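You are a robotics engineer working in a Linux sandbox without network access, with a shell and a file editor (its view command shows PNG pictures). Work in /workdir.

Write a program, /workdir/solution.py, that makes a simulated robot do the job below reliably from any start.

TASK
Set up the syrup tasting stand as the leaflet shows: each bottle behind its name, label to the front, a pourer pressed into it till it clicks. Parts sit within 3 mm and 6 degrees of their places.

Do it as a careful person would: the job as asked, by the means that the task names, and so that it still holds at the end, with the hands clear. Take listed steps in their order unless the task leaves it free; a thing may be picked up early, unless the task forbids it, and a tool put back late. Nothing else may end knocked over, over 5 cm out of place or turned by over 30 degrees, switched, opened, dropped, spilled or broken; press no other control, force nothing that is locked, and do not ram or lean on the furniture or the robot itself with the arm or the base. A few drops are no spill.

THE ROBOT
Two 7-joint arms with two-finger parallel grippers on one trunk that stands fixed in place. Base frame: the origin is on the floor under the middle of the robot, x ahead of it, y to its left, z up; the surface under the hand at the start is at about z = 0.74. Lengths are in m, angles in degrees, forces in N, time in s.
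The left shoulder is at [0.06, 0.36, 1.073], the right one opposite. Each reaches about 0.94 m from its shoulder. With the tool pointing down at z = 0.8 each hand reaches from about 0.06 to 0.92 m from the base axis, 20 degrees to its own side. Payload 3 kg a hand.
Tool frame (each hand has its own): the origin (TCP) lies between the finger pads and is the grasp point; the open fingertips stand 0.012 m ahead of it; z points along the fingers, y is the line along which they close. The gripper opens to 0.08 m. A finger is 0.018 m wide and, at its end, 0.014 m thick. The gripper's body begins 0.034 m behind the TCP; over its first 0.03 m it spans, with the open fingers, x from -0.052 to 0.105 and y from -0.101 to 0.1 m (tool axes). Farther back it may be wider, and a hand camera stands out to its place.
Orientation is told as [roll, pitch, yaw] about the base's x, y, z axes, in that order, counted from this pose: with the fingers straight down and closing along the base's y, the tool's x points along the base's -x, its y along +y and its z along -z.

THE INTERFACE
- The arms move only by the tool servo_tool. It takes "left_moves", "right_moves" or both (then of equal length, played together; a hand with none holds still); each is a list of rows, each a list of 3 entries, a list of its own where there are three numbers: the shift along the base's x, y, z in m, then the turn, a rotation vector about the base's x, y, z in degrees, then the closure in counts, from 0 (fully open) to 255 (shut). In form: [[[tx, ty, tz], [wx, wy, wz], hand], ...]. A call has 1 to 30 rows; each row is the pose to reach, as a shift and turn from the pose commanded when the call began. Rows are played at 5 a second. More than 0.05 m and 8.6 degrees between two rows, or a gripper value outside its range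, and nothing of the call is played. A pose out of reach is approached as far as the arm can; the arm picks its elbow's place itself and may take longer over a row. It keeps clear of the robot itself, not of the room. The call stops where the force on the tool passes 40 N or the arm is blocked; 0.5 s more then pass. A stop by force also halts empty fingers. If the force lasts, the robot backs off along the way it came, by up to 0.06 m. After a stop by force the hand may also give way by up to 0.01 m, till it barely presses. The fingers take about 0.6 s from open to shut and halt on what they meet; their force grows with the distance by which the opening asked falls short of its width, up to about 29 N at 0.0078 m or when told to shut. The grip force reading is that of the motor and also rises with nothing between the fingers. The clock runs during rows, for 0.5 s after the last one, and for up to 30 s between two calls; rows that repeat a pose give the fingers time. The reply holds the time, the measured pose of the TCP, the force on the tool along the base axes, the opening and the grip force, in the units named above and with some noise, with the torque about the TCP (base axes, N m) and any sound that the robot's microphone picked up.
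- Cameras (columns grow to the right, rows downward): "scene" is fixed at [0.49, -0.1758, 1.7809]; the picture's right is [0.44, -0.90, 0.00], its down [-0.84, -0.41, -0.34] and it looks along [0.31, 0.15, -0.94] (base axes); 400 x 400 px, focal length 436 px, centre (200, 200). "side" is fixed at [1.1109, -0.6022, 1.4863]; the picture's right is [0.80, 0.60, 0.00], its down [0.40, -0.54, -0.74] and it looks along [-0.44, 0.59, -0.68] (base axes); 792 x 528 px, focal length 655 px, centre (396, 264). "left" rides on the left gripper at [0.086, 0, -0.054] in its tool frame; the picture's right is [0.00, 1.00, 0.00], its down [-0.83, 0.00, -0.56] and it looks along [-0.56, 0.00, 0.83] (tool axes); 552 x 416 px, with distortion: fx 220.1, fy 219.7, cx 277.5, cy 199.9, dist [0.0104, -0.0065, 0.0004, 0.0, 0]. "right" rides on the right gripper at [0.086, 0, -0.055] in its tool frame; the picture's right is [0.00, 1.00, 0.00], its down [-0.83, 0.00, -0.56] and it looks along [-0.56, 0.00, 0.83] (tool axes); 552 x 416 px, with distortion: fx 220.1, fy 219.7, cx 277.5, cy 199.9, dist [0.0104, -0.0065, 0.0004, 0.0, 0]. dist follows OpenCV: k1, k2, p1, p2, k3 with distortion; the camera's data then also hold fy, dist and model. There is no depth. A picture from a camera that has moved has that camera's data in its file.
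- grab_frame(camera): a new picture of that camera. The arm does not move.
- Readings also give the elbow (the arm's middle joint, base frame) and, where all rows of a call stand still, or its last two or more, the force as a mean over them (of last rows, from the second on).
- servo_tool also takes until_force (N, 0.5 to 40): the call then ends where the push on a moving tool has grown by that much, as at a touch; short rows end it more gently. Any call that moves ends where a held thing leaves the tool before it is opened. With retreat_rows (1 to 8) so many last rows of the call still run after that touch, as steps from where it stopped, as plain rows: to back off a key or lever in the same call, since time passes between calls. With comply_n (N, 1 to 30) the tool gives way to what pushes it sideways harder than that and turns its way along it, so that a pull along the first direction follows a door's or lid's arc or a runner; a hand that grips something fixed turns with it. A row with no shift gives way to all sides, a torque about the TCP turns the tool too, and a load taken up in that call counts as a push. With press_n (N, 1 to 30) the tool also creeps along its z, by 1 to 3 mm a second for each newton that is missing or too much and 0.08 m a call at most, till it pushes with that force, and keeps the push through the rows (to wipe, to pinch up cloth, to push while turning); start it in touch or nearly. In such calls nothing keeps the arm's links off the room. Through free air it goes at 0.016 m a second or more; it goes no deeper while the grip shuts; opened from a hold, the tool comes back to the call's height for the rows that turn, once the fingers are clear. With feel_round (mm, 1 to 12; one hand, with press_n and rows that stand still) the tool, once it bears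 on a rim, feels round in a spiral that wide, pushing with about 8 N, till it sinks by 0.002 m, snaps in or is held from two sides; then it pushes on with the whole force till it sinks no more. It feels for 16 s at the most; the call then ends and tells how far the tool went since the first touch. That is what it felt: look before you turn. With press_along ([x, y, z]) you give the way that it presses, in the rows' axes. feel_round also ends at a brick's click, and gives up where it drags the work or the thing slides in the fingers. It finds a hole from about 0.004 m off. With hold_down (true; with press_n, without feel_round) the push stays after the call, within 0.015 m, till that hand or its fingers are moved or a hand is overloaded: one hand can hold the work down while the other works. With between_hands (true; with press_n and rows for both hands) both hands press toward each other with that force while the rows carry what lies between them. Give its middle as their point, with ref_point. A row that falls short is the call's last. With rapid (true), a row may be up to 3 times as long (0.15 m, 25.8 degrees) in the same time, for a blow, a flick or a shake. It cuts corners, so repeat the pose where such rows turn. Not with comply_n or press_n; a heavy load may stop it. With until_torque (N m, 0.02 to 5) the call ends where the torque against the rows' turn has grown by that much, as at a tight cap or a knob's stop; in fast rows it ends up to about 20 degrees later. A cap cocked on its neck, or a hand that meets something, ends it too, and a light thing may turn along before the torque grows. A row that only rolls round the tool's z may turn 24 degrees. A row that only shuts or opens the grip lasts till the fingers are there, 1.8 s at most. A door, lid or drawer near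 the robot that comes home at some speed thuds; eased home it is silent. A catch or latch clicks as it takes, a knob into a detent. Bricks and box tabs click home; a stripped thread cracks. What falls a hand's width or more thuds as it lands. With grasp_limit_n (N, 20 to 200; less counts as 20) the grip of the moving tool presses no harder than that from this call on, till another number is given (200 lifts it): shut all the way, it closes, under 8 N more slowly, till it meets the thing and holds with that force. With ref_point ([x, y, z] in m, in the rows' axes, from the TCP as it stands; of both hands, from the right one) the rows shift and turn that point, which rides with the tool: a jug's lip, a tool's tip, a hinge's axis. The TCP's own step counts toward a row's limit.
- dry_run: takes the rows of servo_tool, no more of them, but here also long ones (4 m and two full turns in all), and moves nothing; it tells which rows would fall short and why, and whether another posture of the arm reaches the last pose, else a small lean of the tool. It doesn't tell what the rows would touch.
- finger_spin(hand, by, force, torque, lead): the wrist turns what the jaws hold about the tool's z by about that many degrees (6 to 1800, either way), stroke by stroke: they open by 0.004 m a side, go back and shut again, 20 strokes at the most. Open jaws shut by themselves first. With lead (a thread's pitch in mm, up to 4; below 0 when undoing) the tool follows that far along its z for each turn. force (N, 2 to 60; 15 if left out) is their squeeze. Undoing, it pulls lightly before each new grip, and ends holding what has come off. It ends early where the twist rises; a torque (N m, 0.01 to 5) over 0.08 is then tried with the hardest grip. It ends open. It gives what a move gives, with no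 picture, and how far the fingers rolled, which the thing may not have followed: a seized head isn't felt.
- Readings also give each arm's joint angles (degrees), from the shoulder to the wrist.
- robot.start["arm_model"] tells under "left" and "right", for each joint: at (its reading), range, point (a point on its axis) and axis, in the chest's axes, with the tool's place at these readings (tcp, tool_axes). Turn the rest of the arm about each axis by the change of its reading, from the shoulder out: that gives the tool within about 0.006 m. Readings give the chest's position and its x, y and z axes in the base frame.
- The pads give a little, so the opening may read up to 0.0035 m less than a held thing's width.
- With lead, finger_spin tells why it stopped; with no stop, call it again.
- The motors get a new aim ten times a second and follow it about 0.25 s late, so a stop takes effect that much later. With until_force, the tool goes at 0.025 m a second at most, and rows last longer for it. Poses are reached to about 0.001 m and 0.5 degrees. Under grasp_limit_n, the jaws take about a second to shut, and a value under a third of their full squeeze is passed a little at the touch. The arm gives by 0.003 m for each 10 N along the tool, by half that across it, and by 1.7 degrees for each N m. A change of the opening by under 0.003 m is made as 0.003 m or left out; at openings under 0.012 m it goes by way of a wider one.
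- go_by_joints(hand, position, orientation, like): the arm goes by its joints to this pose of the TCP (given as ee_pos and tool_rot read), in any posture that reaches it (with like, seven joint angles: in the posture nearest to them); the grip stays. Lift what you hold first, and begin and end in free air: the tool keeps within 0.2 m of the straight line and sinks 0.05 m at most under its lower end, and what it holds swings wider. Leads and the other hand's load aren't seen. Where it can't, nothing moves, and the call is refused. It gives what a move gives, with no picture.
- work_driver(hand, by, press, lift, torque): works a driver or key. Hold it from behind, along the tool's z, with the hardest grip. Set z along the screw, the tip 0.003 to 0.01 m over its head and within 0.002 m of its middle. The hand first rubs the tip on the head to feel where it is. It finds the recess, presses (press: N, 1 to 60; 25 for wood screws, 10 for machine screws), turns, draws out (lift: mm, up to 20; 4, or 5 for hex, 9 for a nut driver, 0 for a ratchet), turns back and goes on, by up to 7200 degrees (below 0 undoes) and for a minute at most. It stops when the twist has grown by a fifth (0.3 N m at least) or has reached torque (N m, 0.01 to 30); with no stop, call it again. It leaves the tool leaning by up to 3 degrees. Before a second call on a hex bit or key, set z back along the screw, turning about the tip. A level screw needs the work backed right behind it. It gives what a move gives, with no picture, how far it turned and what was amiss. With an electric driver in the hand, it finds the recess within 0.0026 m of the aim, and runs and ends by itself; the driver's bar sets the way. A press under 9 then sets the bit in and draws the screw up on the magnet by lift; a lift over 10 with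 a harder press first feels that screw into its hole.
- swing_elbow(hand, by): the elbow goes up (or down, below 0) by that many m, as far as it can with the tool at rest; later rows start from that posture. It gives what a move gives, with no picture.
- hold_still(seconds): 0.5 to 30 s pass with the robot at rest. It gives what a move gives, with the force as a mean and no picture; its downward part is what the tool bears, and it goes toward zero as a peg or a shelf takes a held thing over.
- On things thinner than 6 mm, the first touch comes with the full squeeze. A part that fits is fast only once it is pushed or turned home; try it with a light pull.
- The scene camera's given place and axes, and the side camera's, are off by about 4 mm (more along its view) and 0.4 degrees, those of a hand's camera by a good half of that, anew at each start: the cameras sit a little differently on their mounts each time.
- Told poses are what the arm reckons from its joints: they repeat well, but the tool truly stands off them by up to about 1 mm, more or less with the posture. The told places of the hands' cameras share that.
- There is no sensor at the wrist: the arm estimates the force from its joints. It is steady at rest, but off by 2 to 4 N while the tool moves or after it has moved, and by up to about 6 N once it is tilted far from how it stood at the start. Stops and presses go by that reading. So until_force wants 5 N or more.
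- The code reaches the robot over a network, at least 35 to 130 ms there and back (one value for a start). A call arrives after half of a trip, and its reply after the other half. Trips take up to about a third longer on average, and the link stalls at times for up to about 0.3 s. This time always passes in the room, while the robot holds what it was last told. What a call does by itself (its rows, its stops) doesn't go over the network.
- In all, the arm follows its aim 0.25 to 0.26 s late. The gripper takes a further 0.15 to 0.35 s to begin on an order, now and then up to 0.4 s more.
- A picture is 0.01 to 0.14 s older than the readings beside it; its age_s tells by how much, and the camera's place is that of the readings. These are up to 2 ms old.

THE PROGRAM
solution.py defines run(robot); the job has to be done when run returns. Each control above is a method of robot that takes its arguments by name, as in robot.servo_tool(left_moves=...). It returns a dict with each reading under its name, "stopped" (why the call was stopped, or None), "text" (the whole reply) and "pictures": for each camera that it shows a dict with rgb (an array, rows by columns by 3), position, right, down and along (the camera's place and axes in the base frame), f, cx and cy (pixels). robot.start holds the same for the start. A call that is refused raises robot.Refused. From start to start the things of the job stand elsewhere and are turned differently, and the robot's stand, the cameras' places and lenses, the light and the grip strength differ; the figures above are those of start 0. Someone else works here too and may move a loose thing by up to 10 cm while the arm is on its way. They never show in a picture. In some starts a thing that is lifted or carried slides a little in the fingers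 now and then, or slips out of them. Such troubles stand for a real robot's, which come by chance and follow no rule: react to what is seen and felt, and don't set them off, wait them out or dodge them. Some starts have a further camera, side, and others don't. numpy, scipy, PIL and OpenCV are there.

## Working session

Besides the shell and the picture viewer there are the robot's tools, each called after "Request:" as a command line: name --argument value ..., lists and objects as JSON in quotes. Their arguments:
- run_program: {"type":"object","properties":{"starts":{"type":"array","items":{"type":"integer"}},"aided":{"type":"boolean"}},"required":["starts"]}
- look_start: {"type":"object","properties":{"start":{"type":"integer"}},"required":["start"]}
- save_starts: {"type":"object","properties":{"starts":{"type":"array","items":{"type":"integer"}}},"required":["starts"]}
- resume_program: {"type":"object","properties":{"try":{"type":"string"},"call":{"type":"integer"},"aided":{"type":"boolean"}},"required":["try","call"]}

Start 0 reads:
clock: 0.0
left_ee_pos: [0.5883, 0.1288, 1.0205]
left_tool_rot: [0.0, 0.0, -0.1]
left_force: [0.0, 0.0, 0.0]
left_ft_torque: [0.0, 0.0, 0.0]
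left_grip_width: 0.0799
left_grasp_force: 0.0
left_joint angles: [18.7, 7.8, 5.0, 116.4, -0.8, 55.8, 24.1]
left_elbow: [0.1759, 0.3129, 1.375]
right_ee_pos: [0.5853, -0.3796, 1.0568]
right_tool_rot: [0.0, 0.0, -0.1]
right_force: [0.0, 0.0, 0.0]
right_ft_torque: [0.0, 0.0, 0.0]
right_grip_width: 0.0799
right_grasp_force: 0.1
right_joint angles: [-2.2, -2.8, 0.1, 124.1, 0.0, 58.7, -2.1]
right_elbow: [0.127, -0.362, 1.3929]
chest position: [0.0, 0.0001, 1.0728]
chest axes: [[1.0, -0.0004, 0.0], [0.0004, 1.0, 0.0], [0.0, 0.0, 1.0]]
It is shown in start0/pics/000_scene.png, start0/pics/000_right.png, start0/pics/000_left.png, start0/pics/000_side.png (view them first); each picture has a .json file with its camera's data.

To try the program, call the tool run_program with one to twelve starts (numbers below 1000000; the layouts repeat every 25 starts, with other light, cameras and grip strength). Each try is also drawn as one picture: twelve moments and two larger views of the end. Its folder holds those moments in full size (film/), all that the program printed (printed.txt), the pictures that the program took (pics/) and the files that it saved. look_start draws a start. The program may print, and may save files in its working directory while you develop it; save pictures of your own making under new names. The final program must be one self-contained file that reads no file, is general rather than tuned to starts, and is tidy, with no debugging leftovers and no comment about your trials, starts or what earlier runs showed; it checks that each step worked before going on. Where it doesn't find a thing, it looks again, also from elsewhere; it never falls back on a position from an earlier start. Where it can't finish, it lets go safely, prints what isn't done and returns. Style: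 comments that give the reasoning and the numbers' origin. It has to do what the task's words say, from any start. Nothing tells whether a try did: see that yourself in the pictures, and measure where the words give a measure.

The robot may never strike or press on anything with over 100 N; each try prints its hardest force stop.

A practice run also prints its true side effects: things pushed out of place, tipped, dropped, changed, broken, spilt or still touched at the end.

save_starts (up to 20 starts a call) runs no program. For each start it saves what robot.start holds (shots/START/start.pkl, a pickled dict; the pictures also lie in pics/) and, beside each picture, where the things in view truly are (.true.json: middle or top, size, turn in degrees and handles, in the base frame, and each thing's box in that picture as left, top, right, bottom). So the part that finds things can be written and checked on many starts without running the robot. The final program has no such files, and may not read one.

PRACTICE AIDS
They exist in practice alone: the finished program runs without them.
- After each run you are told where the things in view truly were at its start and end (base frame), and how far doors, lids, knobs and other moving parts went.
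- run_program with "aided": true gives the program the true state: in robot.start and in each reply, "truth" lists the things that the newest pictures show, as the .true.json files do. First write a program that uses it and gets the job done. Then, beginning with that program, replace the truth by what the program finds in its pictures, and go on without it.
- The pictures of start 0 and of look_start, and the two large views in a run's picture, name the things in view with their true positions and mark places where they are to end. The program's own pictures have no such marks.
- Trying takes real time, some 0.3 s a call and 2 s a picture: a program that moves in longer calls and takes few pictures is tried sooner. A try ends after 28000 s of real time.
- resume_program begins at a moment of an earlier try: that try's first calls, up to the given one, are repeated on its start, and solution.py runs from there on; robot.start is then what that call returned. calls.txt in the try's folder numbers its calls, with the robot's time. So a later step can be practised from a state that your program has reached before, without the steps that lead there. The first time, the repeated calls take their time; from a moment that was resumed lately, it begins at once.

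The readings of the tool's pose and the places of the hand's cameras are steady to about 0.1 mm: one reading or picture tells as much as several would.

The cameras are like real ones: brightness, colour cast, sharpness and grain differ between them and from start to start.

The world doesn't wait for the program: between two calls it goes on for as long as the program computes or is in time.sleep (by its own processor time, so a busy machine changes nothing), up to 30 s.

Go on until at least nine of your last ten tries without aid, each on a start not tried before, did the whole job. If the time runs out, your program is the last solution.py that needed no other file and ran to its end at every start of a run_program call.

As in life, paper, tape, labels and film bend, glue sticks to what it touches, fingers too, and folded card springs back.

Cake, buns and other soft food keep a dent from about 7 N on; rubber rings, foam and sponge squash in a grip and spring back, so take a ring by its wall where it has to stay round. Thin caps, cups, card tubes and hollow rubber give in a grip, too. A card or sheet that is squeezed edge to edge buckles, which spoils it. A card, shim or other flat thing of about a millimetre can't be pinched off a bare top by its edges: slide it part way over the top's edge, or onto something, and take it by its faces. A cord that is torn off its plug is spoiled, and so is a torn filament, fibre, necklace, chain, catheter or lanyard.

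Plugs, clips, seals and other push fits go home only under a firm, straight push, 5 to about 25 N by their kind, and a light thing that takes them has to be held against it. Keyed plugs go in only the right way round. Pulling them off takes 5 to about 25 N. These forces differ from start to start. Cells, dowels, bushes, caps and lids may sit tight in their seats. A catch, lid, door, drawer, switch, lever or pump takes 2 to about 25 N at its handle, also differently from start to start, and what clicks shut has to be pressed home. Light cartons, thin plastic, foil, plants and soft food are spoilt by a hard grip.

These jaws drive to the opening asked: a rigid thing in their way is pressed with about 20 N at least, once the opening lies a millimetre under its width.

```bash
cd /workdir; ls -laR . | head -50; cat start0/pics/*.json; nproc; python3 -V; python3 -c "import cv2, scipy, numpy; print(cv2.__version__, scipy.__version__, numpy.__version__)"
```

```text
.:
total 16
drwxr-xr-x  4 agent agent 4096 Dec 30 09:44 .
drwxr-xr-x 22 root  root  4096 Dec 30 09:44 ..
drwxr-xr-x  2 agent agent 4096 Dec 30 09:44 pics
drwxr-xr-x  3 agent agent 4096 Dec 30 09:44 start0

./pics:
total 8
drwxr-xr-x 2 agent agent 4096 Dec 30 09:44 .
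drwxr-xr-x 4 agent agent 4096 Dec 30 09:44 ..

./start0:
total 12
drwxr-xr-x 3 agent agent 4096 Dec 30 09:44 .
drwxr-xr-x 4 agent agent 4096 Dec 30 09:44 ..
drwxr-xr-x 2 agent agent 4096 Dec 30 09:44 pics

./start0/pics:
total 1472
drwxr-xr-x 2 agent agent   4096 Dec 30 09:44 .
drwxr-xr-x 3 agent agent   4096 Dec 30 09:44 ..
-rw-r--r-- 1 agent agent    270 Jan  1  1970 000_left.json
-rw-r--r-- 1 agent agent 278435 Jan  1  1970 000_left.png
-rw-r--r-- 1 agent agent    273 Jan  1  1970 000_right.json
-rw-r--r-- 1 agent agent 293435 Jan  1  1970 000_right.png
-rw-r--r-- 1 agent agent    195 Jan  1  1970 000_scene.json
-rw-r--r-- 1 agent agent 289429 Jan  1  1970 000_scene.png
-rw-r--r-- 1 agent agent    198 Jan  1  1970 000_side.json
-rw-r--r-- 1 agent agent 617854 Jan  1  1970 000_side.png
{"position": [0.5027, 0.1293, 1.0747], "right": [0.0019, 1.0, -0.0013], "down": [0.8272, -0.0009, 0.562], "along": [0.562, -0.0022, -0.8272], "f": 220.1, "cx": 277.5, "cy": 199.9, "fy": 219.7, "dist": [0.0104, -0.0065, 0.0004, 0.0, 0], "model": "radial", "age_s": 0.049}{"position": [0.4994, -0.3794, 1.1121], "right": [0.0016, 1.0, -0.0011], "down": [0.8276, -0.0006, 0.5613], "along": [0.5613, -0.0018, -0.8276], "f": 220.1, "cx": 277.5, "cy": 199.9, "fy": 219.7, "dist": [0.0104, -0.0065, 0.0004, 0.0, 0], "model": "radial", "age_s": 0.032}{"position": [0.49, -0.1758, 1.7809], "right": [0.4395, -0.8983, 0.0], "down": [-0.8442, -0.413, -0.3418], "along": [0.307, 0.1502, -0.9398], "f": 435.7, "cx": 200.0, "cy": 200.0, "age_s": 0.038}{"position": [1.1109, -0.6022, 1.4863], "right": [0.8006, 0.5992, 0.0], "down": [0.4049, -0.5409, -0.7372], "along": [-0.4418, 0.5902, -0.6757], "f": 654.6, "cx": 396.0, "cy": 264.0, "age_s": 0.021}2
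Python 3.13.15
4.12.0 1.16.1 2.3.5
```

View /workdir/start0/pics/000_scene.png

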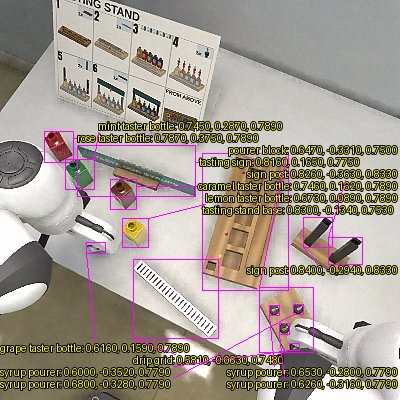

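View /workdir/start0/pics/000_side.png

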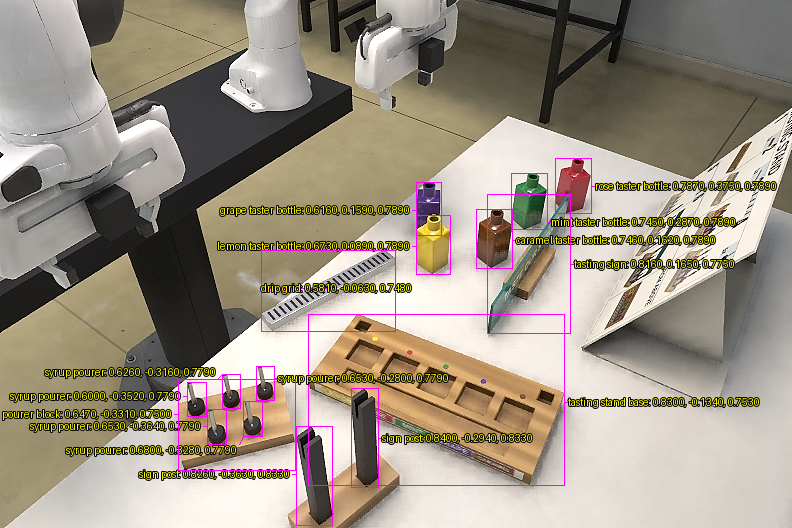

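View /workdir/start0/pics/000_left.png

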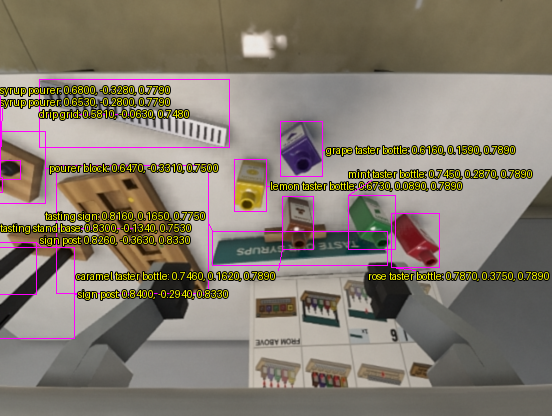

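View /workdir/start0/pics/000_right.png

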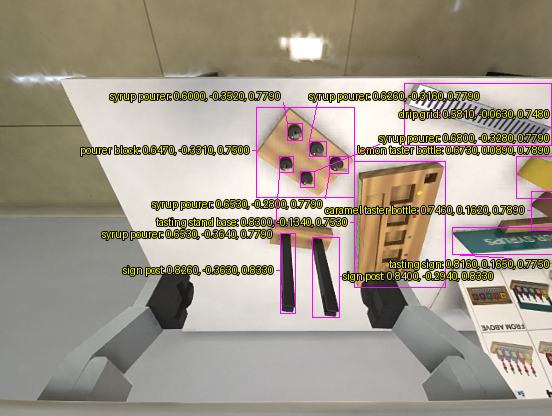

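Request:
save_starts --starts '[0,1,2,3,4,5,6,7,8,9,10,11]'

```text
shots/0: start.pkl, pics/000_scene.true.json, pics/000_right.true.json, pics/000_left.true.json, pics/000_side.true.json
shots/1: start.pkl, pics/000_scene.true.json, pics/000_right.true.json, pics/000_left.true.json, pics/000_side.true.json
shots/2: start.pkl, pics/000_scene.true.json, pics/000_right.true.json, pics/000_left.true.json, pics/000_side.true.json
shots/3: start.pkl, pics/000_scene.true.json, pics/000_right.true.json, pics/000_left.true.json, pics/000_side.true.json
shots/4: start.pkl, pics/000_scene.true.json, pics/000_right.true.json, pics/000_left.true.json, pics/000_side.true.json
shots/5: start.pkl, pics/000_scene.true.json, pics/000_right.true.json, pics/000_left.true.json, pics/000_side.true.json
shots/6: start.pkl, pics/000_scene.true.json, pics/000_right.true.json, pics/000_left.true.json, pics/000_side.true.json
shots/7: start.pkl, pics/000_scene.true.json, pics/000_right.true.json, pics/000_left.true.json, pics/000_side.true.json
shots/8: start.pkl, pics/000_scene.true.json, pics/000_right.true.json, pics/000_left.true.json, pics/000_side.true.json
shots/9: start.pkl, pics/000_scene.true.json, pics/000_right.true.json, pics/000_left.true.json, pics/000_side.true.json
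shots/10: start.pkl, pics/000_scene.true.json, pics/000_right.true.json, pics/000_left.true.json, pics/000_side.true.json
shots/11: start.pkl, pics/000_scene.true.json, pics/000_right.true.json, pics/000_left.true.json, pics/000_side.true.json
```

Request:
look_start --start 1

```text
clock: 0.0
left_ee_pos: [0.4612, 0.7226, 0.9987]
left_tool_rot: [0.1, 0.0, 0.0]
left_force: [0.0, 0.0, 0.0]
left_ft_torque: [0.0, 0.0, 0.0]
left_grip_width: 0.08
left_grasp_force: 0.1
left_joint angles: [-43.6, 3.6, 1.5, 125.4, -0.2, 50.9, -42.0]
left_elbow: [0.136, 0.429, 1.383]
right_ee_pos: [0.5036, -0.1951, 1.0398]
right_tool_rot: [0.0, -0.1, -0.1]
right_force: [0.0, 0.0, 0.0]
right_ft_torque: [0.0, 0.0, 0.0]
right_grip_width: 0.08
right_grasp_force: 0.0
right_joint angles: [14.8, -10.7, 5.4, 135.5, 1.2, 55.0, 19.5]
right_elbow: [0.0801, -0.3468, 1.3989]
chest position: [-0.0002, 0.0, 1.073]
chest axes: [[1.0, 0.0, 0.0], [0.0, 1.0, 0.0], [0.0, 0.0, 1.0]]
pictures: runs/002_start1/pics/000_scene.png, runs/002_start1/pics/000_right.png, runs/002_start1/pics/000_left.png, runs/002_start1/pics/000_side.png
```

```bash
cd /workdir; ls shots/0 shots/0/pics; cat shots/0/pics/000_side.true.json; python3 -c "
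import pickle
d=pickle.load(open('shots/0/start.pkl','rb'))
for k,v in d.items():
    if k!='pictures': print(k, ':', v)
for k,v in d['pictures'].items(): print(k,{a:(b if a!='rgb' else b.shape) for a,b in v.items()})
"
```

```text
shots/0:
pics
start.pkl

shots/0/pics:
000_left.json
000_left.png
000_left.true.json
000_right.json
000_right.png
000_right.true.json
000_scene.json
000_scene.png
000_scene.true.json
000_side.json
000_side.png
000_side.true.json
{"time_s": 0.0, "things": [{"name": "tasting stand base", "centre": [0.83, -0.134, 0.753], "size": [0.32, 0.136, 0.026], "yaw": 10.0, "tilt": 0, "foot_top_z": [0.74, 0.766], "box": [308, 314, 564, 485]}, {"name": "lemon taster bottle", "centre": [0.673, 0.089, 0.789], "size": [0.04, 0.04, 0.098], "yaw": -100.0, "tilt": 0, "foot_top_z": [0.74, 0.838], "box": [416, 215, 450, 274]}, {"name": "rose taster bottle", "centre": [0.787, 0.375, 0.789], "size": [0.04, 0.04, 0.098], "yaw": -123.0, "tilt": 0, "foot_top_z": [0.74, 0.838], "box": [555, 158, 591, 213]}, {"name": "mint taster bottle", "centre": [0.745, 0.287, 0.789], "size": [0.04, 0.04, 0.098], "yaw": -113.0, "tilt": 0, "foot_top_z": [0.74, 0.838], "box": [511, 173, 547, 229]}, {"name": "grape taster bottle", "centre": [0.616, 0.159, 0.789], "size": [0.04, 0.04, 0.098], "yaw": -56.0, "tilt": 0, "foot_top_z": [0.74, 0.838], "box": [416, 182, 441, 235]}, {"name": "caramel taster bottle", "centre": [0.746, 0.162, 0.789], "size": [0.04, 0.04, 0.098], "yaw": -106.0, "tilt": 0, "foot_top_z": [0.74, 0.838], "box": [476, 209, 512, 268]}, {"name": "sign post", "centre": [0.84, -0.294, 0.833], "size": [0.018, 0.018, 0.175], "yaw": -101.0, "tilt": 0, "foot_top_z": [0.746, 0.921], "box": [351, 388, 378, 487]}, {"name": "sign post", "centre": [0.826, -0.363, 0.833], "size": [0.018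, 0.018, 0.175], "yaw": -101.0, "tilt": 0, "foot_top_z": [0.746, 0.921], "box": [296, 426, 332, 525]}, {"name": "drip grid", "centre": [0.581, -0.063, 0.748], "size": [0.24, 0.03, 0.016], "yaw": 75.0, "tilt": 0, "foot_top_z": [0.74, 0.756], "box": [261, 250, 395, 331]}, {"name": "tasting sign", "centre": [0.816, 0.165, 0.775], "size": [0.316, 0.004, 0.06], "yaw": -84.0, "tilt": 0, "foot_top_z": [0.745, 0.805], "box": [487, 194, 570, 333]}, {"name": "syrup pourer", "centre": [0.653, -0.28, 0.779], "size": [0.022, 0.023, 0.061], "yaw": -127.0, "tilt": 0, "foot_top_z": [0.748, 0.809], "box": [256, 366, 274, 400]}, {"name": "syrup pourer", "centre": [0.626, -0.316, 0.779], "size": [0.022, 0.023, 0.061], "yaw": -127.0, "tilt": 0, "foot_top_z": [0.748, 0.809], "box": [222, 374, 240, 408]}, {"name": "syrup pourer", "centre": [0.6, -0.352, 0.779], "size": [0.022, 0.023, 0.061], "yaw": -127.0, "tilt": 0, "foot_top_z": [0.748, 0.809], "box": [187, 382, 206, 416]}, {"name": "syrup pourer", "centre": [0.68, -0.328, 0.779], "size": [0.022, 0.023, 0.061], "yaw": -127.0, "tilt": 0, "foot_top_z": [0.748, 0.809], "box": [243, 401, 262, 436]}, {"name": "syrup pourer", "centre": [0.653, -0.364, 0.779], "size": [0.022, 0.023, 0.061], "yaw": -127.0, "tilt": 0, "foot_top_z": [0.748, 0.809], "box": [207, 409, 226, 444]}, {"name": "pourer block", "centre": [0.647, -0.331, 0.75], "size": [0.14, 0.09, 0.02], "yaw": -127.0, "tilt": 0, "foot_top_z": [0.74, 0.76], "box": [178, 379, 295, 470]}]}stopped : None
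text : clock: 0.0
left_ee_pos: [0.5883, 0.1288, 1.0205]
left_tool_rot: [0.0, 0.0, -0.1]
left_force: [0.0, 0.0, 0.0]
left_ft_torque: [0.0, 0.0, 0.0]
left_grip_width: 0.0799
left_grasp_force: 0.0
left_joint angles: [18.7, 7.8, 5.0, 116.4, -0.8, 55.8, 24.1]
left_elbow: [0.1759, 0.3129, 1.375]
right_ee_pos: [0.5853, -0.3796, 1.0568]
right_tool_rot: [0.0, 0.0, -0.1]
right_force: [0.0, 0.0, 0.0]
right_ft_torque: [0.0, 0.0, 0.0]
right_grip_width: 0.0799
right_grasp_force: 0.1
right_joint angles: [-2.2, -2.8, 0.1, 124.1, 0.0, 58.7, -2.1]
right_elbow: [0.127, -0.362, 1.3929]
chest position: [0.0, 0.0001, 1.0728]
chest axes: [[1.0, -0.0004, 0.0], [0.0004, 1.0, 0.0], [0.0, 0.0, 1.0]]
clock : 0.0
left_ee_pos : [0.5883, 0.1288, 1.0205]
left_tool_rot : [0.0, 0.0, -0.1]
left_force : [0.0, 0.0, 0.0]
left_ft_torque : [0.0, 0.0, 0.0]
left_grip_width : 0.0799
left_grasp_force : 0.0
left_joint angles : [18.7, 7.8, 5.0, 116.4, -0.8, 55.8, 24.1]
left_elbow : [0.1759, 0.3129, 1.375]
right_ee_pos : [0.5853, -0.3796, 1.0568]
right_tool_rot : [0.0, 0.0, -0.1]
right_force : [0.0, 0.0, 0.0]
right_ft_torque : [0.0, 0.0, 0.0]
right_grip_width : 0.0799
right_grasp_force : 0.1
right_joint angles : [-2.2, -2.8, 0.1, 124.1, 0.0, 58.7, -2.1]
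right_elbow : [0.127, -0.362, 1.3929]
chest position : [0.0, 0.0001, 1.0728]
chest axes : [[1.0, -0.0004, 0.0], [0.0004, 1.0, 0.0], [0.0, 0.0, 1.0]]
arm_model : {'left': {'at': [18.72, 7.8, 5.05, 116.41, -0.83, 55.79, 24.12], 'range': [[-164.0, 164.0], [-99.0, 99.0], [-164.0, 164.0], [6.0, 174.0], [-164.0, 164.0], [-33.0, 179.0], [-209.0, 119.0]], 'point': [[0.06, 0.36, 0.0], [0.06, 0.36, 0.0], [0.1006, 0.3462, 0.3131], [0.1754, 0.3132, 0.3019], [0.5079, 0.1651, 0.1544], [0.5079, 0.1651, 0.1544], [0.5883, 0.1291, 0.0475]], 'axis': [[0.0, 0.0, -1.0], [0.321, 0.9471, 0.0], [-0.1286, 0.0436, -0.9907], [0.4023, 0.9154, -0.0119], [-0.7546, 0.339, 0.5618], [0.4098, 0.9122, 0.0], [-0.0005, 0.0002, 1.0]], 'slides': [False, False, False, False, False, False, False], 'tcp': [0.5883, 0.129, -0.0525], 'tool_axes': [[-1.0, 0.0012, -0.0005], [0.0012, 1.0, -0.0002], [0.0005, -0.0002, -1.0]]}, 'right': {'at': [-2.24, -2.83, 0.13, 124.1, 0.01, 58.75, -2.05], 'range': [[-164.0, 164.0], [-99.0, 99.0], [-164.0, 164.0], [6.0, 174.0], [-164.0, 164.0], [-33.0, 179.0], [-209.0, 119.0]], 'point': [[0.06, -0.36, 0.0], [0.06, -0.36, 0.0], [0.0444, -0.3594, 0.3156], [0.1267, -0.3624, 0.3197], [0.4975, -0.3761, 0.1909], [0.4975, -0.3761, 0.1909], [0.5854, -0.3794, 0.0839]], 'axis': [[0.0, 0.0, 1.0], [0.0391, 0.9992, 0.0], [-0.0494, 0.0019, 0.9988], [0.0369, 0.9993, -0.0001], [0.8542, -0.0316, -0.519], [0.037, 0.9993, 0.0], [-0.0002, 0.0001, -1.0]], 'slides': [False, False, False, False, False, False, False], 'tcp': [0.5854, -0.3794, -0.0161], 'tool_axes': [[-1.0, 0.0012, 0.0002], [0.0012, 1.0, 0.0001], [-0.0002, 0.0001, -1.0]]}}
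scene {'position': array([ 0.49  , -0.1758,  1.7809]), 'right': array([ 0.4395, -0.8983,  0.    ]), 'down': array([-0.8442, -0.413 , -0.3418]), 'along': array([ 0.307 ,  0.1502, -0.9398]), 'f': 435.7, 'cx': 200.0, 'cy': 200.0, 'age_s': 0.038, 'rgb': (400, 400, 3)}
right {'position': array([ 0.4994, -0.3794,  1.1121]), 'right': array([ 0.0016,  1.    , -0.0011]), 'down': array([ 8.276e-01, -6.000e-04,  5.613e-01]), 'along': array([ 0.5613, -0.0018, -0.8276]), 'f': 220.1, 'cx': 277.5, 'cy': 199.9, 'fy': 219.7, 'dist': array([ 0.0104, -0.0065,  0.0004,  0.    ,  0.    ]), 'model': 'radial', 'age_s': 0.032, 'rgb': (416, 552, 3)}
left {'position': array([0.5027, 0.1293, 1.0747]), 'right': array([ 0.0019,  1.    , -0.0013]), 'down': array([ 0.8272, -0.0009,  0.562 ]), 'along': array([ 0.562 , -0.0022, -0.8272]), 'f': 220.1, 'cx': 277.5, 'cy': 199.9, 'fy': 219.7, 'dist': array([ 0.0104, -0.0065,  0.0004,  0.    ,  0.    ]), 'model': 'radial', 'age_s': 0.049, 'rgb': (416, 552, 3)}
side {'position': array([ 1.1109, -0.6022,  1.4863]), 'right': array([0.8006, 0.5992, 0.    ]), 'down': array([ 0.4049, -0.5409, -0.7372]), 'along': array([-0.4418,  0.5902, -0.6757]), 'f': 654.6, 'cx': 396.0, 'cy': 264.0, 'age_s': 0.021, 'rgb': (528, 792, 3)}
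```

View /workdir/runs/002_start1/pics/000_side.png

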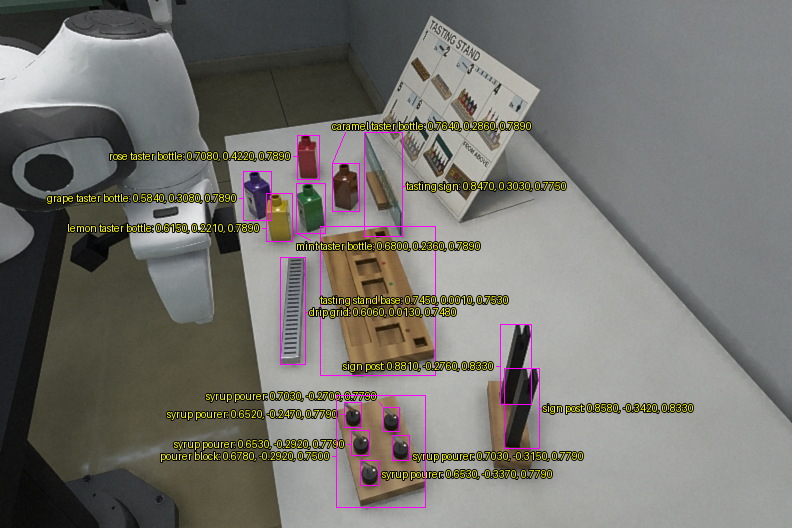

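View /workdir/runs/002_start1/pics/000_scene.png

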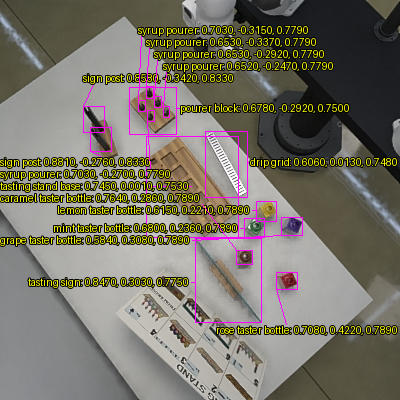

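Request:
save_starts --starts '[12,13,14,15,16,17,18,19,20,21,22,23,24]'

```text
shots/12: start.pkl, pics/000_scene.true.json, pics/000_right.true.json, pics/000_left.true.json, pics/000_side.true.json
shots/13: start.pkl, pics/000_scene.true.json, pics/000_right.true.json, pics/000_left.true.json, pics/000_side.true.json
shots/14: start.pkl, pics/000_scene.true.json, pics/000_right.true.json, pics/000_left.true.json, pics/000_side.true.json
shots/15: start.pkl, pics/000_scene.true.json, pics/000_right.true.json, pics/000_left.true.json, pics/000_side.true.json
shots/16: start.pkl, pics/000_scene.true.json, pics/000_right.true.json, pics/000_left.true.json, pics/000_side.true.json
shots/17: start.pkl, pics/000_scene.true.json, pics/000_right.true.json, pics/000_left.true.json, pics/000_side.true.json
shots/18: start.pkl, pics/000_scene.true.json, pics/000_right.true.json, pics/000_left.true.json, pics/000_side.true.json
shots/19: start.pkl, pics/000_scene.true.json, pics/000_right.true.json, pics/000_left.true.json, pics/000_side.true.json
shots/20: start.pkl, pics/000_scene.true.json, pics/000_right.true.json, pics/000_left.true.json, pics/000_side.true.json
shots/21: start.pkl, pics/000_scene.true.json, pics/000_right.true.json, pics/000_left.true.json, pics/000_side.true.json
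shots/22: start.pkl, pics/000_scene.true.json, pics/000_right.true.json, pics/000_left.true.json, pics/000_side.true.json
shots/23: start.pkl, pics/000_scene.true.json, pics/000_right.true.json, pics/000_left.true.json, pics/000_side.true.json
shots/24: start.pkl, pics/000_scene.true.json, pics/000_right.true.json, pics/000_left.true.json, pics/000_side.true.json
```

```bash
cd /workdir; mkdir -p dev v; cat > dev/tab.py <<'E'
import json,glob,pickle
for s in range(25):
    T={}
    for f in glob.glob(f'shots/{s}/pics/*.true.json'):
        for t in json.load(open(f))['things']:
            T[(t['name'],tuple(t['centre']))]=t
    d=pickle.load(open(f'shots/{s}/start.pkl','rb'))
    print('==',s,list(d['pictures']),d['left_ee_pos'],d['right_ee_pos'], d['chest position'],[ (k,p['rgb'].shape[:2],round(p['f'])) for k,p in d['pictures'].items()])
    print('  ',' | '.join(f"{k[0].replace(' taster bottle','').replace('tasting ','')} {k[1][0]:.2f},{k[1][1]:.2f},{k[1][2]:.3f} {t['yaw']:.0f}" for k,t in sorted(T.items()) if 'syrup' not in k[0]), sum('syrup' in k[0] for k in T))
E
python3 dev/tab.py
```

```text
== 0 ['scene', 'right', 'left', 'side'] [0.5883, 0.1288, 1.0205] [0.5853, -0.3796, 1.0568] [0.0, 0.0001, 1.0728] [('scene', (400, 400), 436), ('right', (416, 552), 220), ('left', (416, 552), 220), ('side', (528, 792), 655)]
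   caramel 0.75,0.16,0.789 -106 | drip grid 0.58,-0.06,0.748 75 | grape 0.62,0.16,0.789 -56 | lemon 0.67,0.09,0.789 -100 | mint 0.74,0.29,0.789 -113 | pourer block 0.65,-0.33,0.750 -127 | rose 0.79,0.38,0.789 -123 | sign post 0.83,-0.36,0.833 -101 | sign post 0.84,-0.29,0.833 -101 | sign 0.82,0.17,0.775 -84 | stand base 0.83,-0.13,0.753 10 5
== 1 ['scene', 'right', 'left', 'side'] [0.4612, 0.7226, 0.9987] [0.5036, -0.1951, 1.0398] [-0.0002, 0.0, 1.073] [('scene', (400, 400), 371), ('right', (416, 552), 220), ('left', (416, 552), 220), ('side', (528, 792), 565)]
   caramel 0.76,0.29,0.789 140 | drip grid 0.61,0.01,0.748 78 | grape 0.58,0.31,0.789 -65 | lemon 0.61,0.22,0.789 -103 | mint 0.68,0.24,0.789 -76 | pourer block 0.68,-0.29,0.750 -89 | rose 0.71,0.42,0.789 -107 | sign post 0.86,-0.34,0.833 -109 | sign post 0.88,-0.28,0.833 -109 | sign 0.85,0.30,0.775 -91 | stand base 0.74,0.00,0.753 -92 5
== 2 ['scene', 'right', 'left', 'side'] [0.407, 0.0529, 1.0929] [0.4715, -0.3421, 1.0706] [0.0, 0.0002, 1.0728] [('scene', (400, 400), 356), ('right', (416, 552), 220), ('left', (416, 552), 220), ('side', (528, 792), 711)]
   caramel 0.70,0.06,0.789 -77 | drip grid 0.60,-0.13,0.748 89 | grape 0.60,0.20,0.789 -102 | lemon 0.63,0.12,0.789 -82 | mint 0.71,0.23,0.789 142 | pourer block 0.63,-0.41,0.750 -112 | rose 0.79,0.34,0.789 -106 | sign post 0.84,-0.34,0.833 -76 | sign post 0.86,-0.41,0.833 -76 | sign 0.82,0.14,0.775 -81 | stand base 0.80,-0.21,0.753 4 5
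== 3 ['scene', 'right', 'left', 'side'] [0.4666, 0.2204, 1.0477] [0.6228, -0.3188, 1.0117] [0.0, 0.0, 1.073] [('scene', (400, 400), 347), ('right', (416, 552), 220), ('left', (416, 552), 220), ('side', (528, 792), 550)]
   caramel 0.77,0.22,0.789 -88 | drip grid 0.59,0.07,0.748 -90 | grape 0.67,0.30,0.789 -74 | lemon 0.76,0.10,0.789 -100 | mint 0.68,0.20,0.789 -96 | pourer block 0.68,-0.28,0.750 -95 | rose 0.72,0.44,0.789 -113 | sign post 0.82,-0.34,0.833 -99 | sign post 0.83,-0.27,0.833 -99 | sign 0.87,0.31,0.775 -83 | stand base 0.82,-0.09,0.753 -175 5
== 4 ['scene', 'right', 'left', 'side'] [0.5124, 0.2725, 1.0141] [0.6019, -0.2723, 1.0167] [-0.0, 0.0, 1.073] [('scene', (400, 400), 334), ('right', (416, 552), 220), ('left', (416, 552), 220), ('side', (528, 792), 612)]
   caramel 0.76,0.24,0.789 -78 | drip grid 0.57,0.05,0.748 86 | grape 0.59,0.37,0.789 -61 | lemon 0.68,0.30,0.789 24 | mint 0.76,0.36,0.789 -98 | pourer block 0.63,-0.27,0.750 -58 | rose 0.77,0.47,0.789 -72 | sign post 0.83,-0.21,0.833 -83 | sign post 0.83,-0.28,0.833 -83 | sign 0.92,0.32,0.775 -70 | stand base 0.72,0.02,0.753 -80 5
== 5 ['scene', 'right', 'left', 'side'] [0.5164, 0.2108, 1.0457] [0.5692, -0.2124, 1.0122] [-0.0, 0.0001, 1.0731] [('scene', (400, 400), 362), ('right', (416, 552), 220), ('left', (416, 552), 220), ('side', (528, 792), 556)]
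   caramel 0.79,0.27,0.789 -92 | drip grid 0.59,-0.06,0.748 109 | grape 0.62,0.35,0.789 -61 | lemon 0.60,0.15,0.789 -74 | mint 0.64,0.25,0.789 -109 | pourer block 0.64,-0.32,0.750 -108 | rose 0.76,0.40,0.789 89 | sign post 0.82,-0.25,0.833 -72 | sign post 0.84,-0.32,0.833 -72 | sign 0.91,0.17,0.775 -91 | stand base 0.75,-0.01,0.753 -95 5
== 6 ['scene', 'right', 'left', 'side'] [0.6157, 0.2948, 1.09] [0.6623, -0.1689, 1.0427] [-0.0001, -0.0001, 1.073] [('scene', (400, 400), 372), ('right', (416, 552), 220), ('left', (416, 552), 220), ('side', (528, 792), 725)]
   caramel 0.74,0.27,0.789 -131 | drip grid 0.58,0.09,0.748 -86 | grape 0.58,0.43,0.789 -89 | lemon 0.65,0.33,0.789 84 | mint 0.79,0.41,0.789 -89 | pourer block 0.62,-0.20,0.750 -71 | rose 0.73,0.50,0.789 -106 | sign post 0.78,-0.13,0.833 -87 | sign post 0.79,-0.20,0.833 -87 | sign 0.83,0.31,0.775 -90 | stand base 0.81,0.03,0.753 13 5
== 7 ['scene', 'right', 'left', 'side'] [0.5375, 0.1908, 1.0813] [0.5829, -0.3146, 1.0478] [-0.0001, 0.0, 1.0731] [('scene', (400, 400), 392), ('right', (416, 552), 220), ('left', (416, 552), 220), ('side', (528, 792), 631)]
   caramel 0.69,0.17,0.789 -98 | drip grid 0.57,0.00,0.748 -91 | grape 0.60,0.32,0.789 -51 | lemon 0.59,0.16,0.789 -86 | mint 0.65,0.26,0.789 -101 | pourer block 0.61,-0.32,0.750 -99 | rose 0.76,0.40,0.789 -72 | sign post 0.87,-0.21,0.833 -71 | sign post 0.89,-0.28,0.833 -71 | sign 0.86,0.29,0.775 -95 | stand base 0.74,-0.04,0.753 -89 5
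== 8 ['scene', 'right', 'left', 'side'] [0.5535, 0.1637, 1.0383] [0.3211, -0.6887, 0.9978] [0.0001, -0.0, 1.0728] [('scene', (400, 400), 540), ('right', (416, 552), 220), ('left', (416, 552), 220), ('side', (528, 792), 725)]
   caramel 0.74,0.10,0.789 75 | drip grid 0.63,-0.07,0.748 72 | grape 0.66,0.23,0.789 -57 | lemon 0.74,0.02,0.789 -159 | mint 0.74,0.25,0.789 -139 | rose 0.65,0.31,0.789 -119 | sign post 0.76,-0.43,0.833 -110 | sign post 0.78,-0.36,0.833 -110 | sign rest 0.83,0.18,0.750 -103 | sign 0.83,0.18,0.775 -103 | stand base 0.91,-0.18,0.753 24 5
== 9 ['scene', 'right', 'left', 'side'] [0.4933, 0.2553, 1.0758] [0.5409, -0.286, 1.018] [-0.0, -0.0001, 1.0731] [('scene', (400, 400), 398), ('right', (416, 552), 220), ('left', (416, 552), 220), ('side', (528, 792), 590)]
   caramel 0.68,0.24,0.789 -122 | drip grid 0.57,0.04,0.748 -102 | grape 0.58,0.30,0.789 105 | lemon 0.59,0.20,0.789 -72 | mint 0.76,0.33,0.789 -25 | pourer block 0.65,-0.30,0.750 -87 | rose 0.66,0.37,0.789 165 | sign post 0.77,-0.30,0.833 -106 | sign post 0.79,-0.24,0.833 -106 | sign 0.84,0.19,0.775 -92 | stand base 0.72,0.02,0.753 -86 5
== 10 ['scene', 'right', 'left', 'side'] [0.5923, 0.2186, 1.0316] [0.5864, -0.3003, 1.0521] [-0.0001, 0.0, 1.0732] [('scene', (400, 400), 419), ('right', (416, 552), 220), ('left', (416, 552), 220), ('side', (528, 792), 725)]
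   caramel 0.79,0.20,0.789 -100 | drip grid 0.62,0.01,0.748 -103 | grape 0.69,0.32,0.789 -61 | lemon 0.65,0.24,0.789 -74 | mint 0.78,0.33,0.789 -90 | pourer block 0.67,-0.31,0.750 -104 | rose 0.74,0.42,0.789 -101 | sign post 0.80,-0.32,0.833 -112 | sign post 0.82,-0.25,0.833 -112 | sign 0.85,0.27,0.775 -87 | stand base 0.85,-0.04,0.753 -163 5
== 11 ['scene', 'right', 'left', 'side'] [0.5633, 0.1997, 1.0914] [0.5364, -0.2393, 1.0584] [0.0, -0.0001, 1.0729] [('scene', (400, 400), 354), ('right', (416, 552), 220), ('left', (416, 552), 220), ('side', (528, 792), 569)]
   caramel 0.63,0.23,0.789 174 | drip grid 0.58,-0.01,0.748 -87 | grape 0.60,0.15,0.789 167 | lemon 0.76,0.10,0.789 -68 | mint 0.73,0.32,0.789 90 | pourer block 0.65,-0.31,0.750 -88 | rose 0.72,0.39,0.789 -74 | sign post 0.75,-0.27,0.833 -76 | sign post 0.77,-0.34,0.833 -76 | sign 0.86,0.18,0.775 -82 | stand base 0.81,-0.12,0.753 170 5
== 12 ['scene', 'right', 'left', 'side'] [0.4683, 0.2288, 1.0037] [0.4945, -0.2185, 1.0761] [0.0001, -0.0001, 1.0729] [('scene', (400, 400), 343), ('right', (416, 552), 220), ('left', (416, 552), 220), ('side', (528, 792), 656)]
   caramel 0.78,0.19,0.789 -127 | drip grid 0.87,-0.09,0.748 65 | grape 0.58,0.20,0.789 -10 | lemon 0.68,0.17,0.789 -77 | mint 0.77,0.30,0.789 -60 | pourer block 0.63,-0.30,0.750 -104 | rose 0.69,0.41,0.789 -78 | sign post 0.77,-0.28,0.833 -72 | sign post 0.79,-0.34,0.833 -72 | sign 0.87,0.28,0.775 -98 | stand base 0.70,-0.04,0.753 -87 5
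== 13 ['scene', 'right', 'left', 'side'] [0.5834, 0.1662, 1.007] [0.5728, -0.2335, 1.0489] [0.0001, -0.0002, 1.0728] [('scene', (400, 400), 319), ('right', (416, 552), 220), ('left', (416, 552), 220), ('side', (528, 792), 573)]
   caramel 0.78,0.25,0.789 -98 | drip grid 0.64,-0.09,0.748 -72 | grape 0.69,0.36,0.789 -97 | lemon 0.60,0.14,0.789 -102 | mint 0.67,0.22,0.789 -73 | pourer block 0.61,-0.32,0.750 -103 | rose 0.74,0.44,0.789 -121 | sign post 0.81,-0.32,0.833 -129 | sign post 0.86,-0.27,0.833 -129 | sign 0.86,0.27,0.775 -81 | stand base 0.89,-0.07,0.753 -20 5
== 14 ['scene', 'right', 'left', 'side'] [0.439, 0.2975, 1.088] [0.6066, -0.1269, 0.9934] [-0.0001, 0.0003, 1.0728] [('scene', (400, 400), 373), ('right', (416, 552), 220), ('left', (416, 552), 220), ('side', (528, 792), 547)]
   caramel 0.75,0.31,0.789 -72 | drip grid 0.60,0.04,0.748 -90 | grape 0.58,0.46,0.789 -44 | lemon 0.67,0.34,0.789 -109 | mint 0.73,0.45,0.789 -93 | pourer block 0.63,-0.18,0.750 -77 | rose 0.77,0.52,0.789 134 | sign post 0.86,-0.12,0.833 -54 | sign post 0.90,-0.17,0.833 -54 | sign 0.86,0.32,0.775 -94 | stand base 0.71,0.09,0.753 -85 5
== 15 ['scene', 'right', 'left', 'side'] [0.5281, 0.1938, 1.0169] [0.5269, -0.2348, 1.0231] [-0.0, -0.0, 1.0731] [('scene', (400, 400), 417), ('right', (416, 552), 220), ('left', (416, 552), 220), ('side', (528, 792), 599)]
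   caramel 0.72,0.23,0.789 -115 | drip grid 0.59,-0.04,0.748 -84 | grape 0.66,0.32,0.789 47 | lemon 0.65,0.21,0.789 -5 | mint 0.76,0.30,0.789 -172 | pourer block 0.64,-0.28,0.750 -104 | rose 0.78,0.42,0.789 -73 | sign post 0.88,-0.23,0.833 -109 | sign post 0.90,-0.17,0.833 -109 | sign 0.86,0.26,0.775 -90 | stand base 0.75,-0.00,0.753 -92 5
== 16 ['scene', 'right', 'left', 'side'] [0.6292, 0.1063, 1.0491] [0.5459, -0.3801, 1.0508] [-0.0002, 0.0001, 1.073] [('scene', (400, 400), 486), ('right', (416, 552), 220), ('left', (416, 552), 220), ('side', (528, 792), 519)]
   caramel 0.69,0.05,0.789 -97 | drip grid 0.61,-0.08,0.748 -96 | grape 0.60,0.21,0.789 -154 | lemon 0.60,0.12,0.789 -115 | mint 0.71,0.24,0.789 8 | pourer block 0.63,-0.36,0.750 -110 | rose 0.81,0.31,0.789 -97 | sign post 0.79,-0.37,0.833 -89 | sign post 0.79,-0.44,0.833 -89 | sign 0.79,0.10,0.775 -88 | stand base 0.84,-0.19,0.753 2 5
== 17 ['scene', 'right', 'left', 'side'] [0.5532, 0.2017, 1.0215] [0.5793, -0.2861, 1.074] [-0.0001, -0.0003, 1.0731] [('scene', (400, 400), 341), ('right', (416, 552), 220), ('left', (416, 552), 220), ('side', (528, 792), 527)]
   caramel 0.80,0.26,0.789 -68 | drip grid 0.64,-0.03,0.748 -80 | grape 0.70,0.33,0.789 -70 | lemon 0.70,0.22,0.789 -87 | mint 0.78,0.33,0.789 -61 | pourer block 0.65,-0.28,0.750 -95 | rose 0.68,0.44,0.789 -104 | sign post 0.83,-0.32,0.833 -116 | sign post 0.86,-0.25,0.833 -116 | sign 0.89,0.30,0.775 -87 | stand base 0.77,0.00,0.753 -95 5
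== 18 ['scene', 'right', 'left', 'side'] [0.5358, 0.1808, 1.0803] [0.6259, -0.2527, 1.0549] [-0.0, 0.0001, 1.0729] [('scene', (400, 400), 397), ('right', (416, 552), 220), ('left', (416, 552), 220), ('side', (528, 792), 725)]
   caramel 0.82,0.18,0.789 -115 | drip grid 0.64,-0.07,0.748 -83 | grape 0.69,0.20,0.789 -90 | lemon 0.62,0.17,0.789 -90 | mint 0.76,0.26,0.789 -110 | pourer block 0.68,-0.32,0.750 -110 | rose 0.78,0.40,0.789 35 | sign post 0.86,-0.30,0.833 -69 | sign post 0.89,-0.37,0.833 -69 | sign 0.91,0.23,0.775 -88 | stand base 0.79,-0.03,0.753 -80 5
== 19 ['scene', 'right', 'left', 'side'] [0.5035, 0.3087, 1.0522] [0.516, -0.1449, 1.0801] [0.0001, 0.0, 1.073] [('scene', (400, 400), 357), ('right', (416, 552), 220), ('left', (416, 552), 220), ('side', (528, 792), 602)]
   caramel 0.74,0.27,0.789 -86 | drip grid 0.60,0.07,0.748 -86 | grape 0.62,0.34,0.789 57 | lemon 0.65,0.26,0.789 -90 | mint 0.71,0.38,0.789 -23 | pourer block 0.61,-0.27,0.750 -100 | rose 0.78,0.45,0.789 -164 | sign post 0.84,-0.19,0.833 -70 | sign post 0.86,-0.25,0.833 -70 | sign 0.84,0.37,0.775 -85 | stand base 0.71,0.01,0.753 -88 5
== 20 ['scene', 'right', 'left', 'side'] [0.6121, 0.2425, 1.0855] [0.5905, -0.2112, 1.0214] [0.0001, 0.0, 1.0729] [('scene', (400, 400), 312), ('right', (416, 552), 220), ('left', (416, 552), 220), ('side', (528, 792), 725)]
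   caramel 0.78,0.20,0.789 -113 | drip grid 0.60,-0.04,0.748 -81 | grape 0.59,0.38,0.789 -97 | lemon 0.64,0.25,0.789 -93 | mint 0.71,0.38,0.789 -78 | pourer block 0.64,-0.28,0.750 -67 | rose 0.72,0.44,0.789 -88 | sign post 0.76,-0.29,0.833 -111 | sign post 0.78,-0.22,0.833 -111 | sign 0.86,0.30,0.775 -97 | stand base 0.84,-0.02,0.753 158 5
== 21 ['scene', 'right', 'left', 'side'] [0.5304, 0.2256, 0.996] [0.5819, -0.3046, 1.0022] [0.0, 0.0, 1.0729] [('scene', (400, 400), 346), ('right', (416, 552), 220), ('left', (416, 552), 220), ('side', (528, 792), 609)]
   caramel 0.75,0.23,0.789 -87 | drip grid 0.60,0.09,0.748 -90 | grape 0.58,0.29,0.789 -52 | lemon 0.67,0.25,0.789 -67 | mint 0.72,0.33,0.789 -84 | pourer block 0.63,-0.27,0.750 -92 | rose 0.67,0.45,0.789 110 | sign post 0.75,-0.22,0.833 -76 | sign post 0.77,-0.29,0.833 -76 | sign 0.84,0.30,0.775 -74 | stand base 0.85,-0.05,0.753 -14 5
== 22 ['scene', 'right', 'left', 'side'] [0.4893, 0.1572, 1.0686] [0.5916, -0.2566, 1.0299] [-0.0, -0.0001, 1.0731] [('scene', (400, 400), 319), ('right', (416, 552), 220), ('left', (416, 552), 220), ('side', (528, 792), 516)]
   caramel 0.74,0.16,0.789 100 | drip grid 0.59,0.08,0.748 94 | grape 0.62,0.26,0.789 -91 | lemon 0.67,0.13,0.789 -53 | mint 0.75,0.36,0.789 -121 | pourer block 0.65,-0.30,0.750 -102 | rose 0.68,0.44,0.789 -86 | sign post 0.81,-0.27,0.833 -80 | sign post 0.82,-0.34,0.833 -80 | sign 0.85,0.30,0.775 -79 | stand base 0.83,-0.06,0.753 -23 5
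== 23 ['scene', 'right', 'left', 'side'] [0.5886, 0.2738, 0.9906] [0.5785, -0.1989, 1.0487] [0.0001, 0.0001, 1.073] [('scene', (400, 400), 327), ('right', (416, 552), 220), ('left', (416, 552), 220), ('side', (528, 792), 613)]
   caramel 0.70,0.34,0.789 152 | drip grid 0.61,0.16,0.748 -99 | grape 0.73,0.43,0.789 -82 | lemon 0.63,0.34,0.789 -108 | mint 0.79,0.34,0.789 -92 | pourer block 0.62,-0.19,0.750 -66 | rose 0.71,0.53,0.789 -75 | sign post 0.75,-0.21,0.833 -93 | sign post 0.75,-0.14,0.833 -93 | sign 0.91,0.33,0.775 -90 | stand base 0.76,0.08,0.753 -92 5
== 24 ['scene', 'right', 'left', 'side'] [0.5255, 0.2557, 1.0016] [0.5894, -0.2783, 1.0842] [-0.0, -0.0001, 1.073] [('scene', (400, 400), 365), ('right', (416, 552), 220), ('left', (416, 552), 220), ('side', (528, 792), 510)]
   caramel 0.69,0.26,0.789 -87 | drip grid 0.82,0.01,0.748 -91 | grape 0.63,0.33,0.789 -2 | lemon 0.60,0.24,0.789 -101 | mint 0.79,0.30,0.789 -99 | pourer block 0.66,-0.23,0.750 -91 | rose 0.68,0.43,0.789 -84 | sign post 0.81,-0.27,0.833 -90 | sign post 0.81,-0.20,0.833 -90 | sign 0.89,0.21,0.775 -96 | stand base 0.68,0.03,0.753 -100 5
```

```bash
cd /workdir; cat > dev/sheet.py <<'E'
import sys,cv2,numpy as np
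def sheet(files,out,cols=3,scale=1.0,crop=None):
    ims=[]
    for f in files:
        im=cv2.imread(f) if isinstance(f,str) else f
        if crop: im=im[crop[1]:crop[3],crop[0]:crop[2]]
        im=cv2.resize(im,None,fx=scale,fy=scale,interpolation=cv2.INTER_CUBIC if scale>1 else cv2.INTER_AREA)
        ims.append(im)
    h=max(i.shape[0] for i in ims);w=max(i.shape[1] for i in ims)
    rows=(len(ims)+cols-1)//cols
    S=np.zeros((rows*h,cols*w,3),np.uint8)
    for k,i in enumerate(ims):
        S[k//cols*h:k//cols*h+i.shape[0],k%cols*w:k%cols*w+i.shape[1]]=i
    cv2.imwrite(out,S)
if __name__=='__main__':
    sheet(sys.argv[4:],sys.argv[1],int(sys.argv[2]),float(sys.argv[3]))
E
python3 dev/sheet.py v/a.png 4 1 shots/{0,1,2,3,4,5,6,7,8,9,10,11}/pics/000_scene.png
python3 dev/sheet.py v/b.png 2 1 shots/{2,3,4,6}/pics/000_side.png
```

```text
(no output)
```

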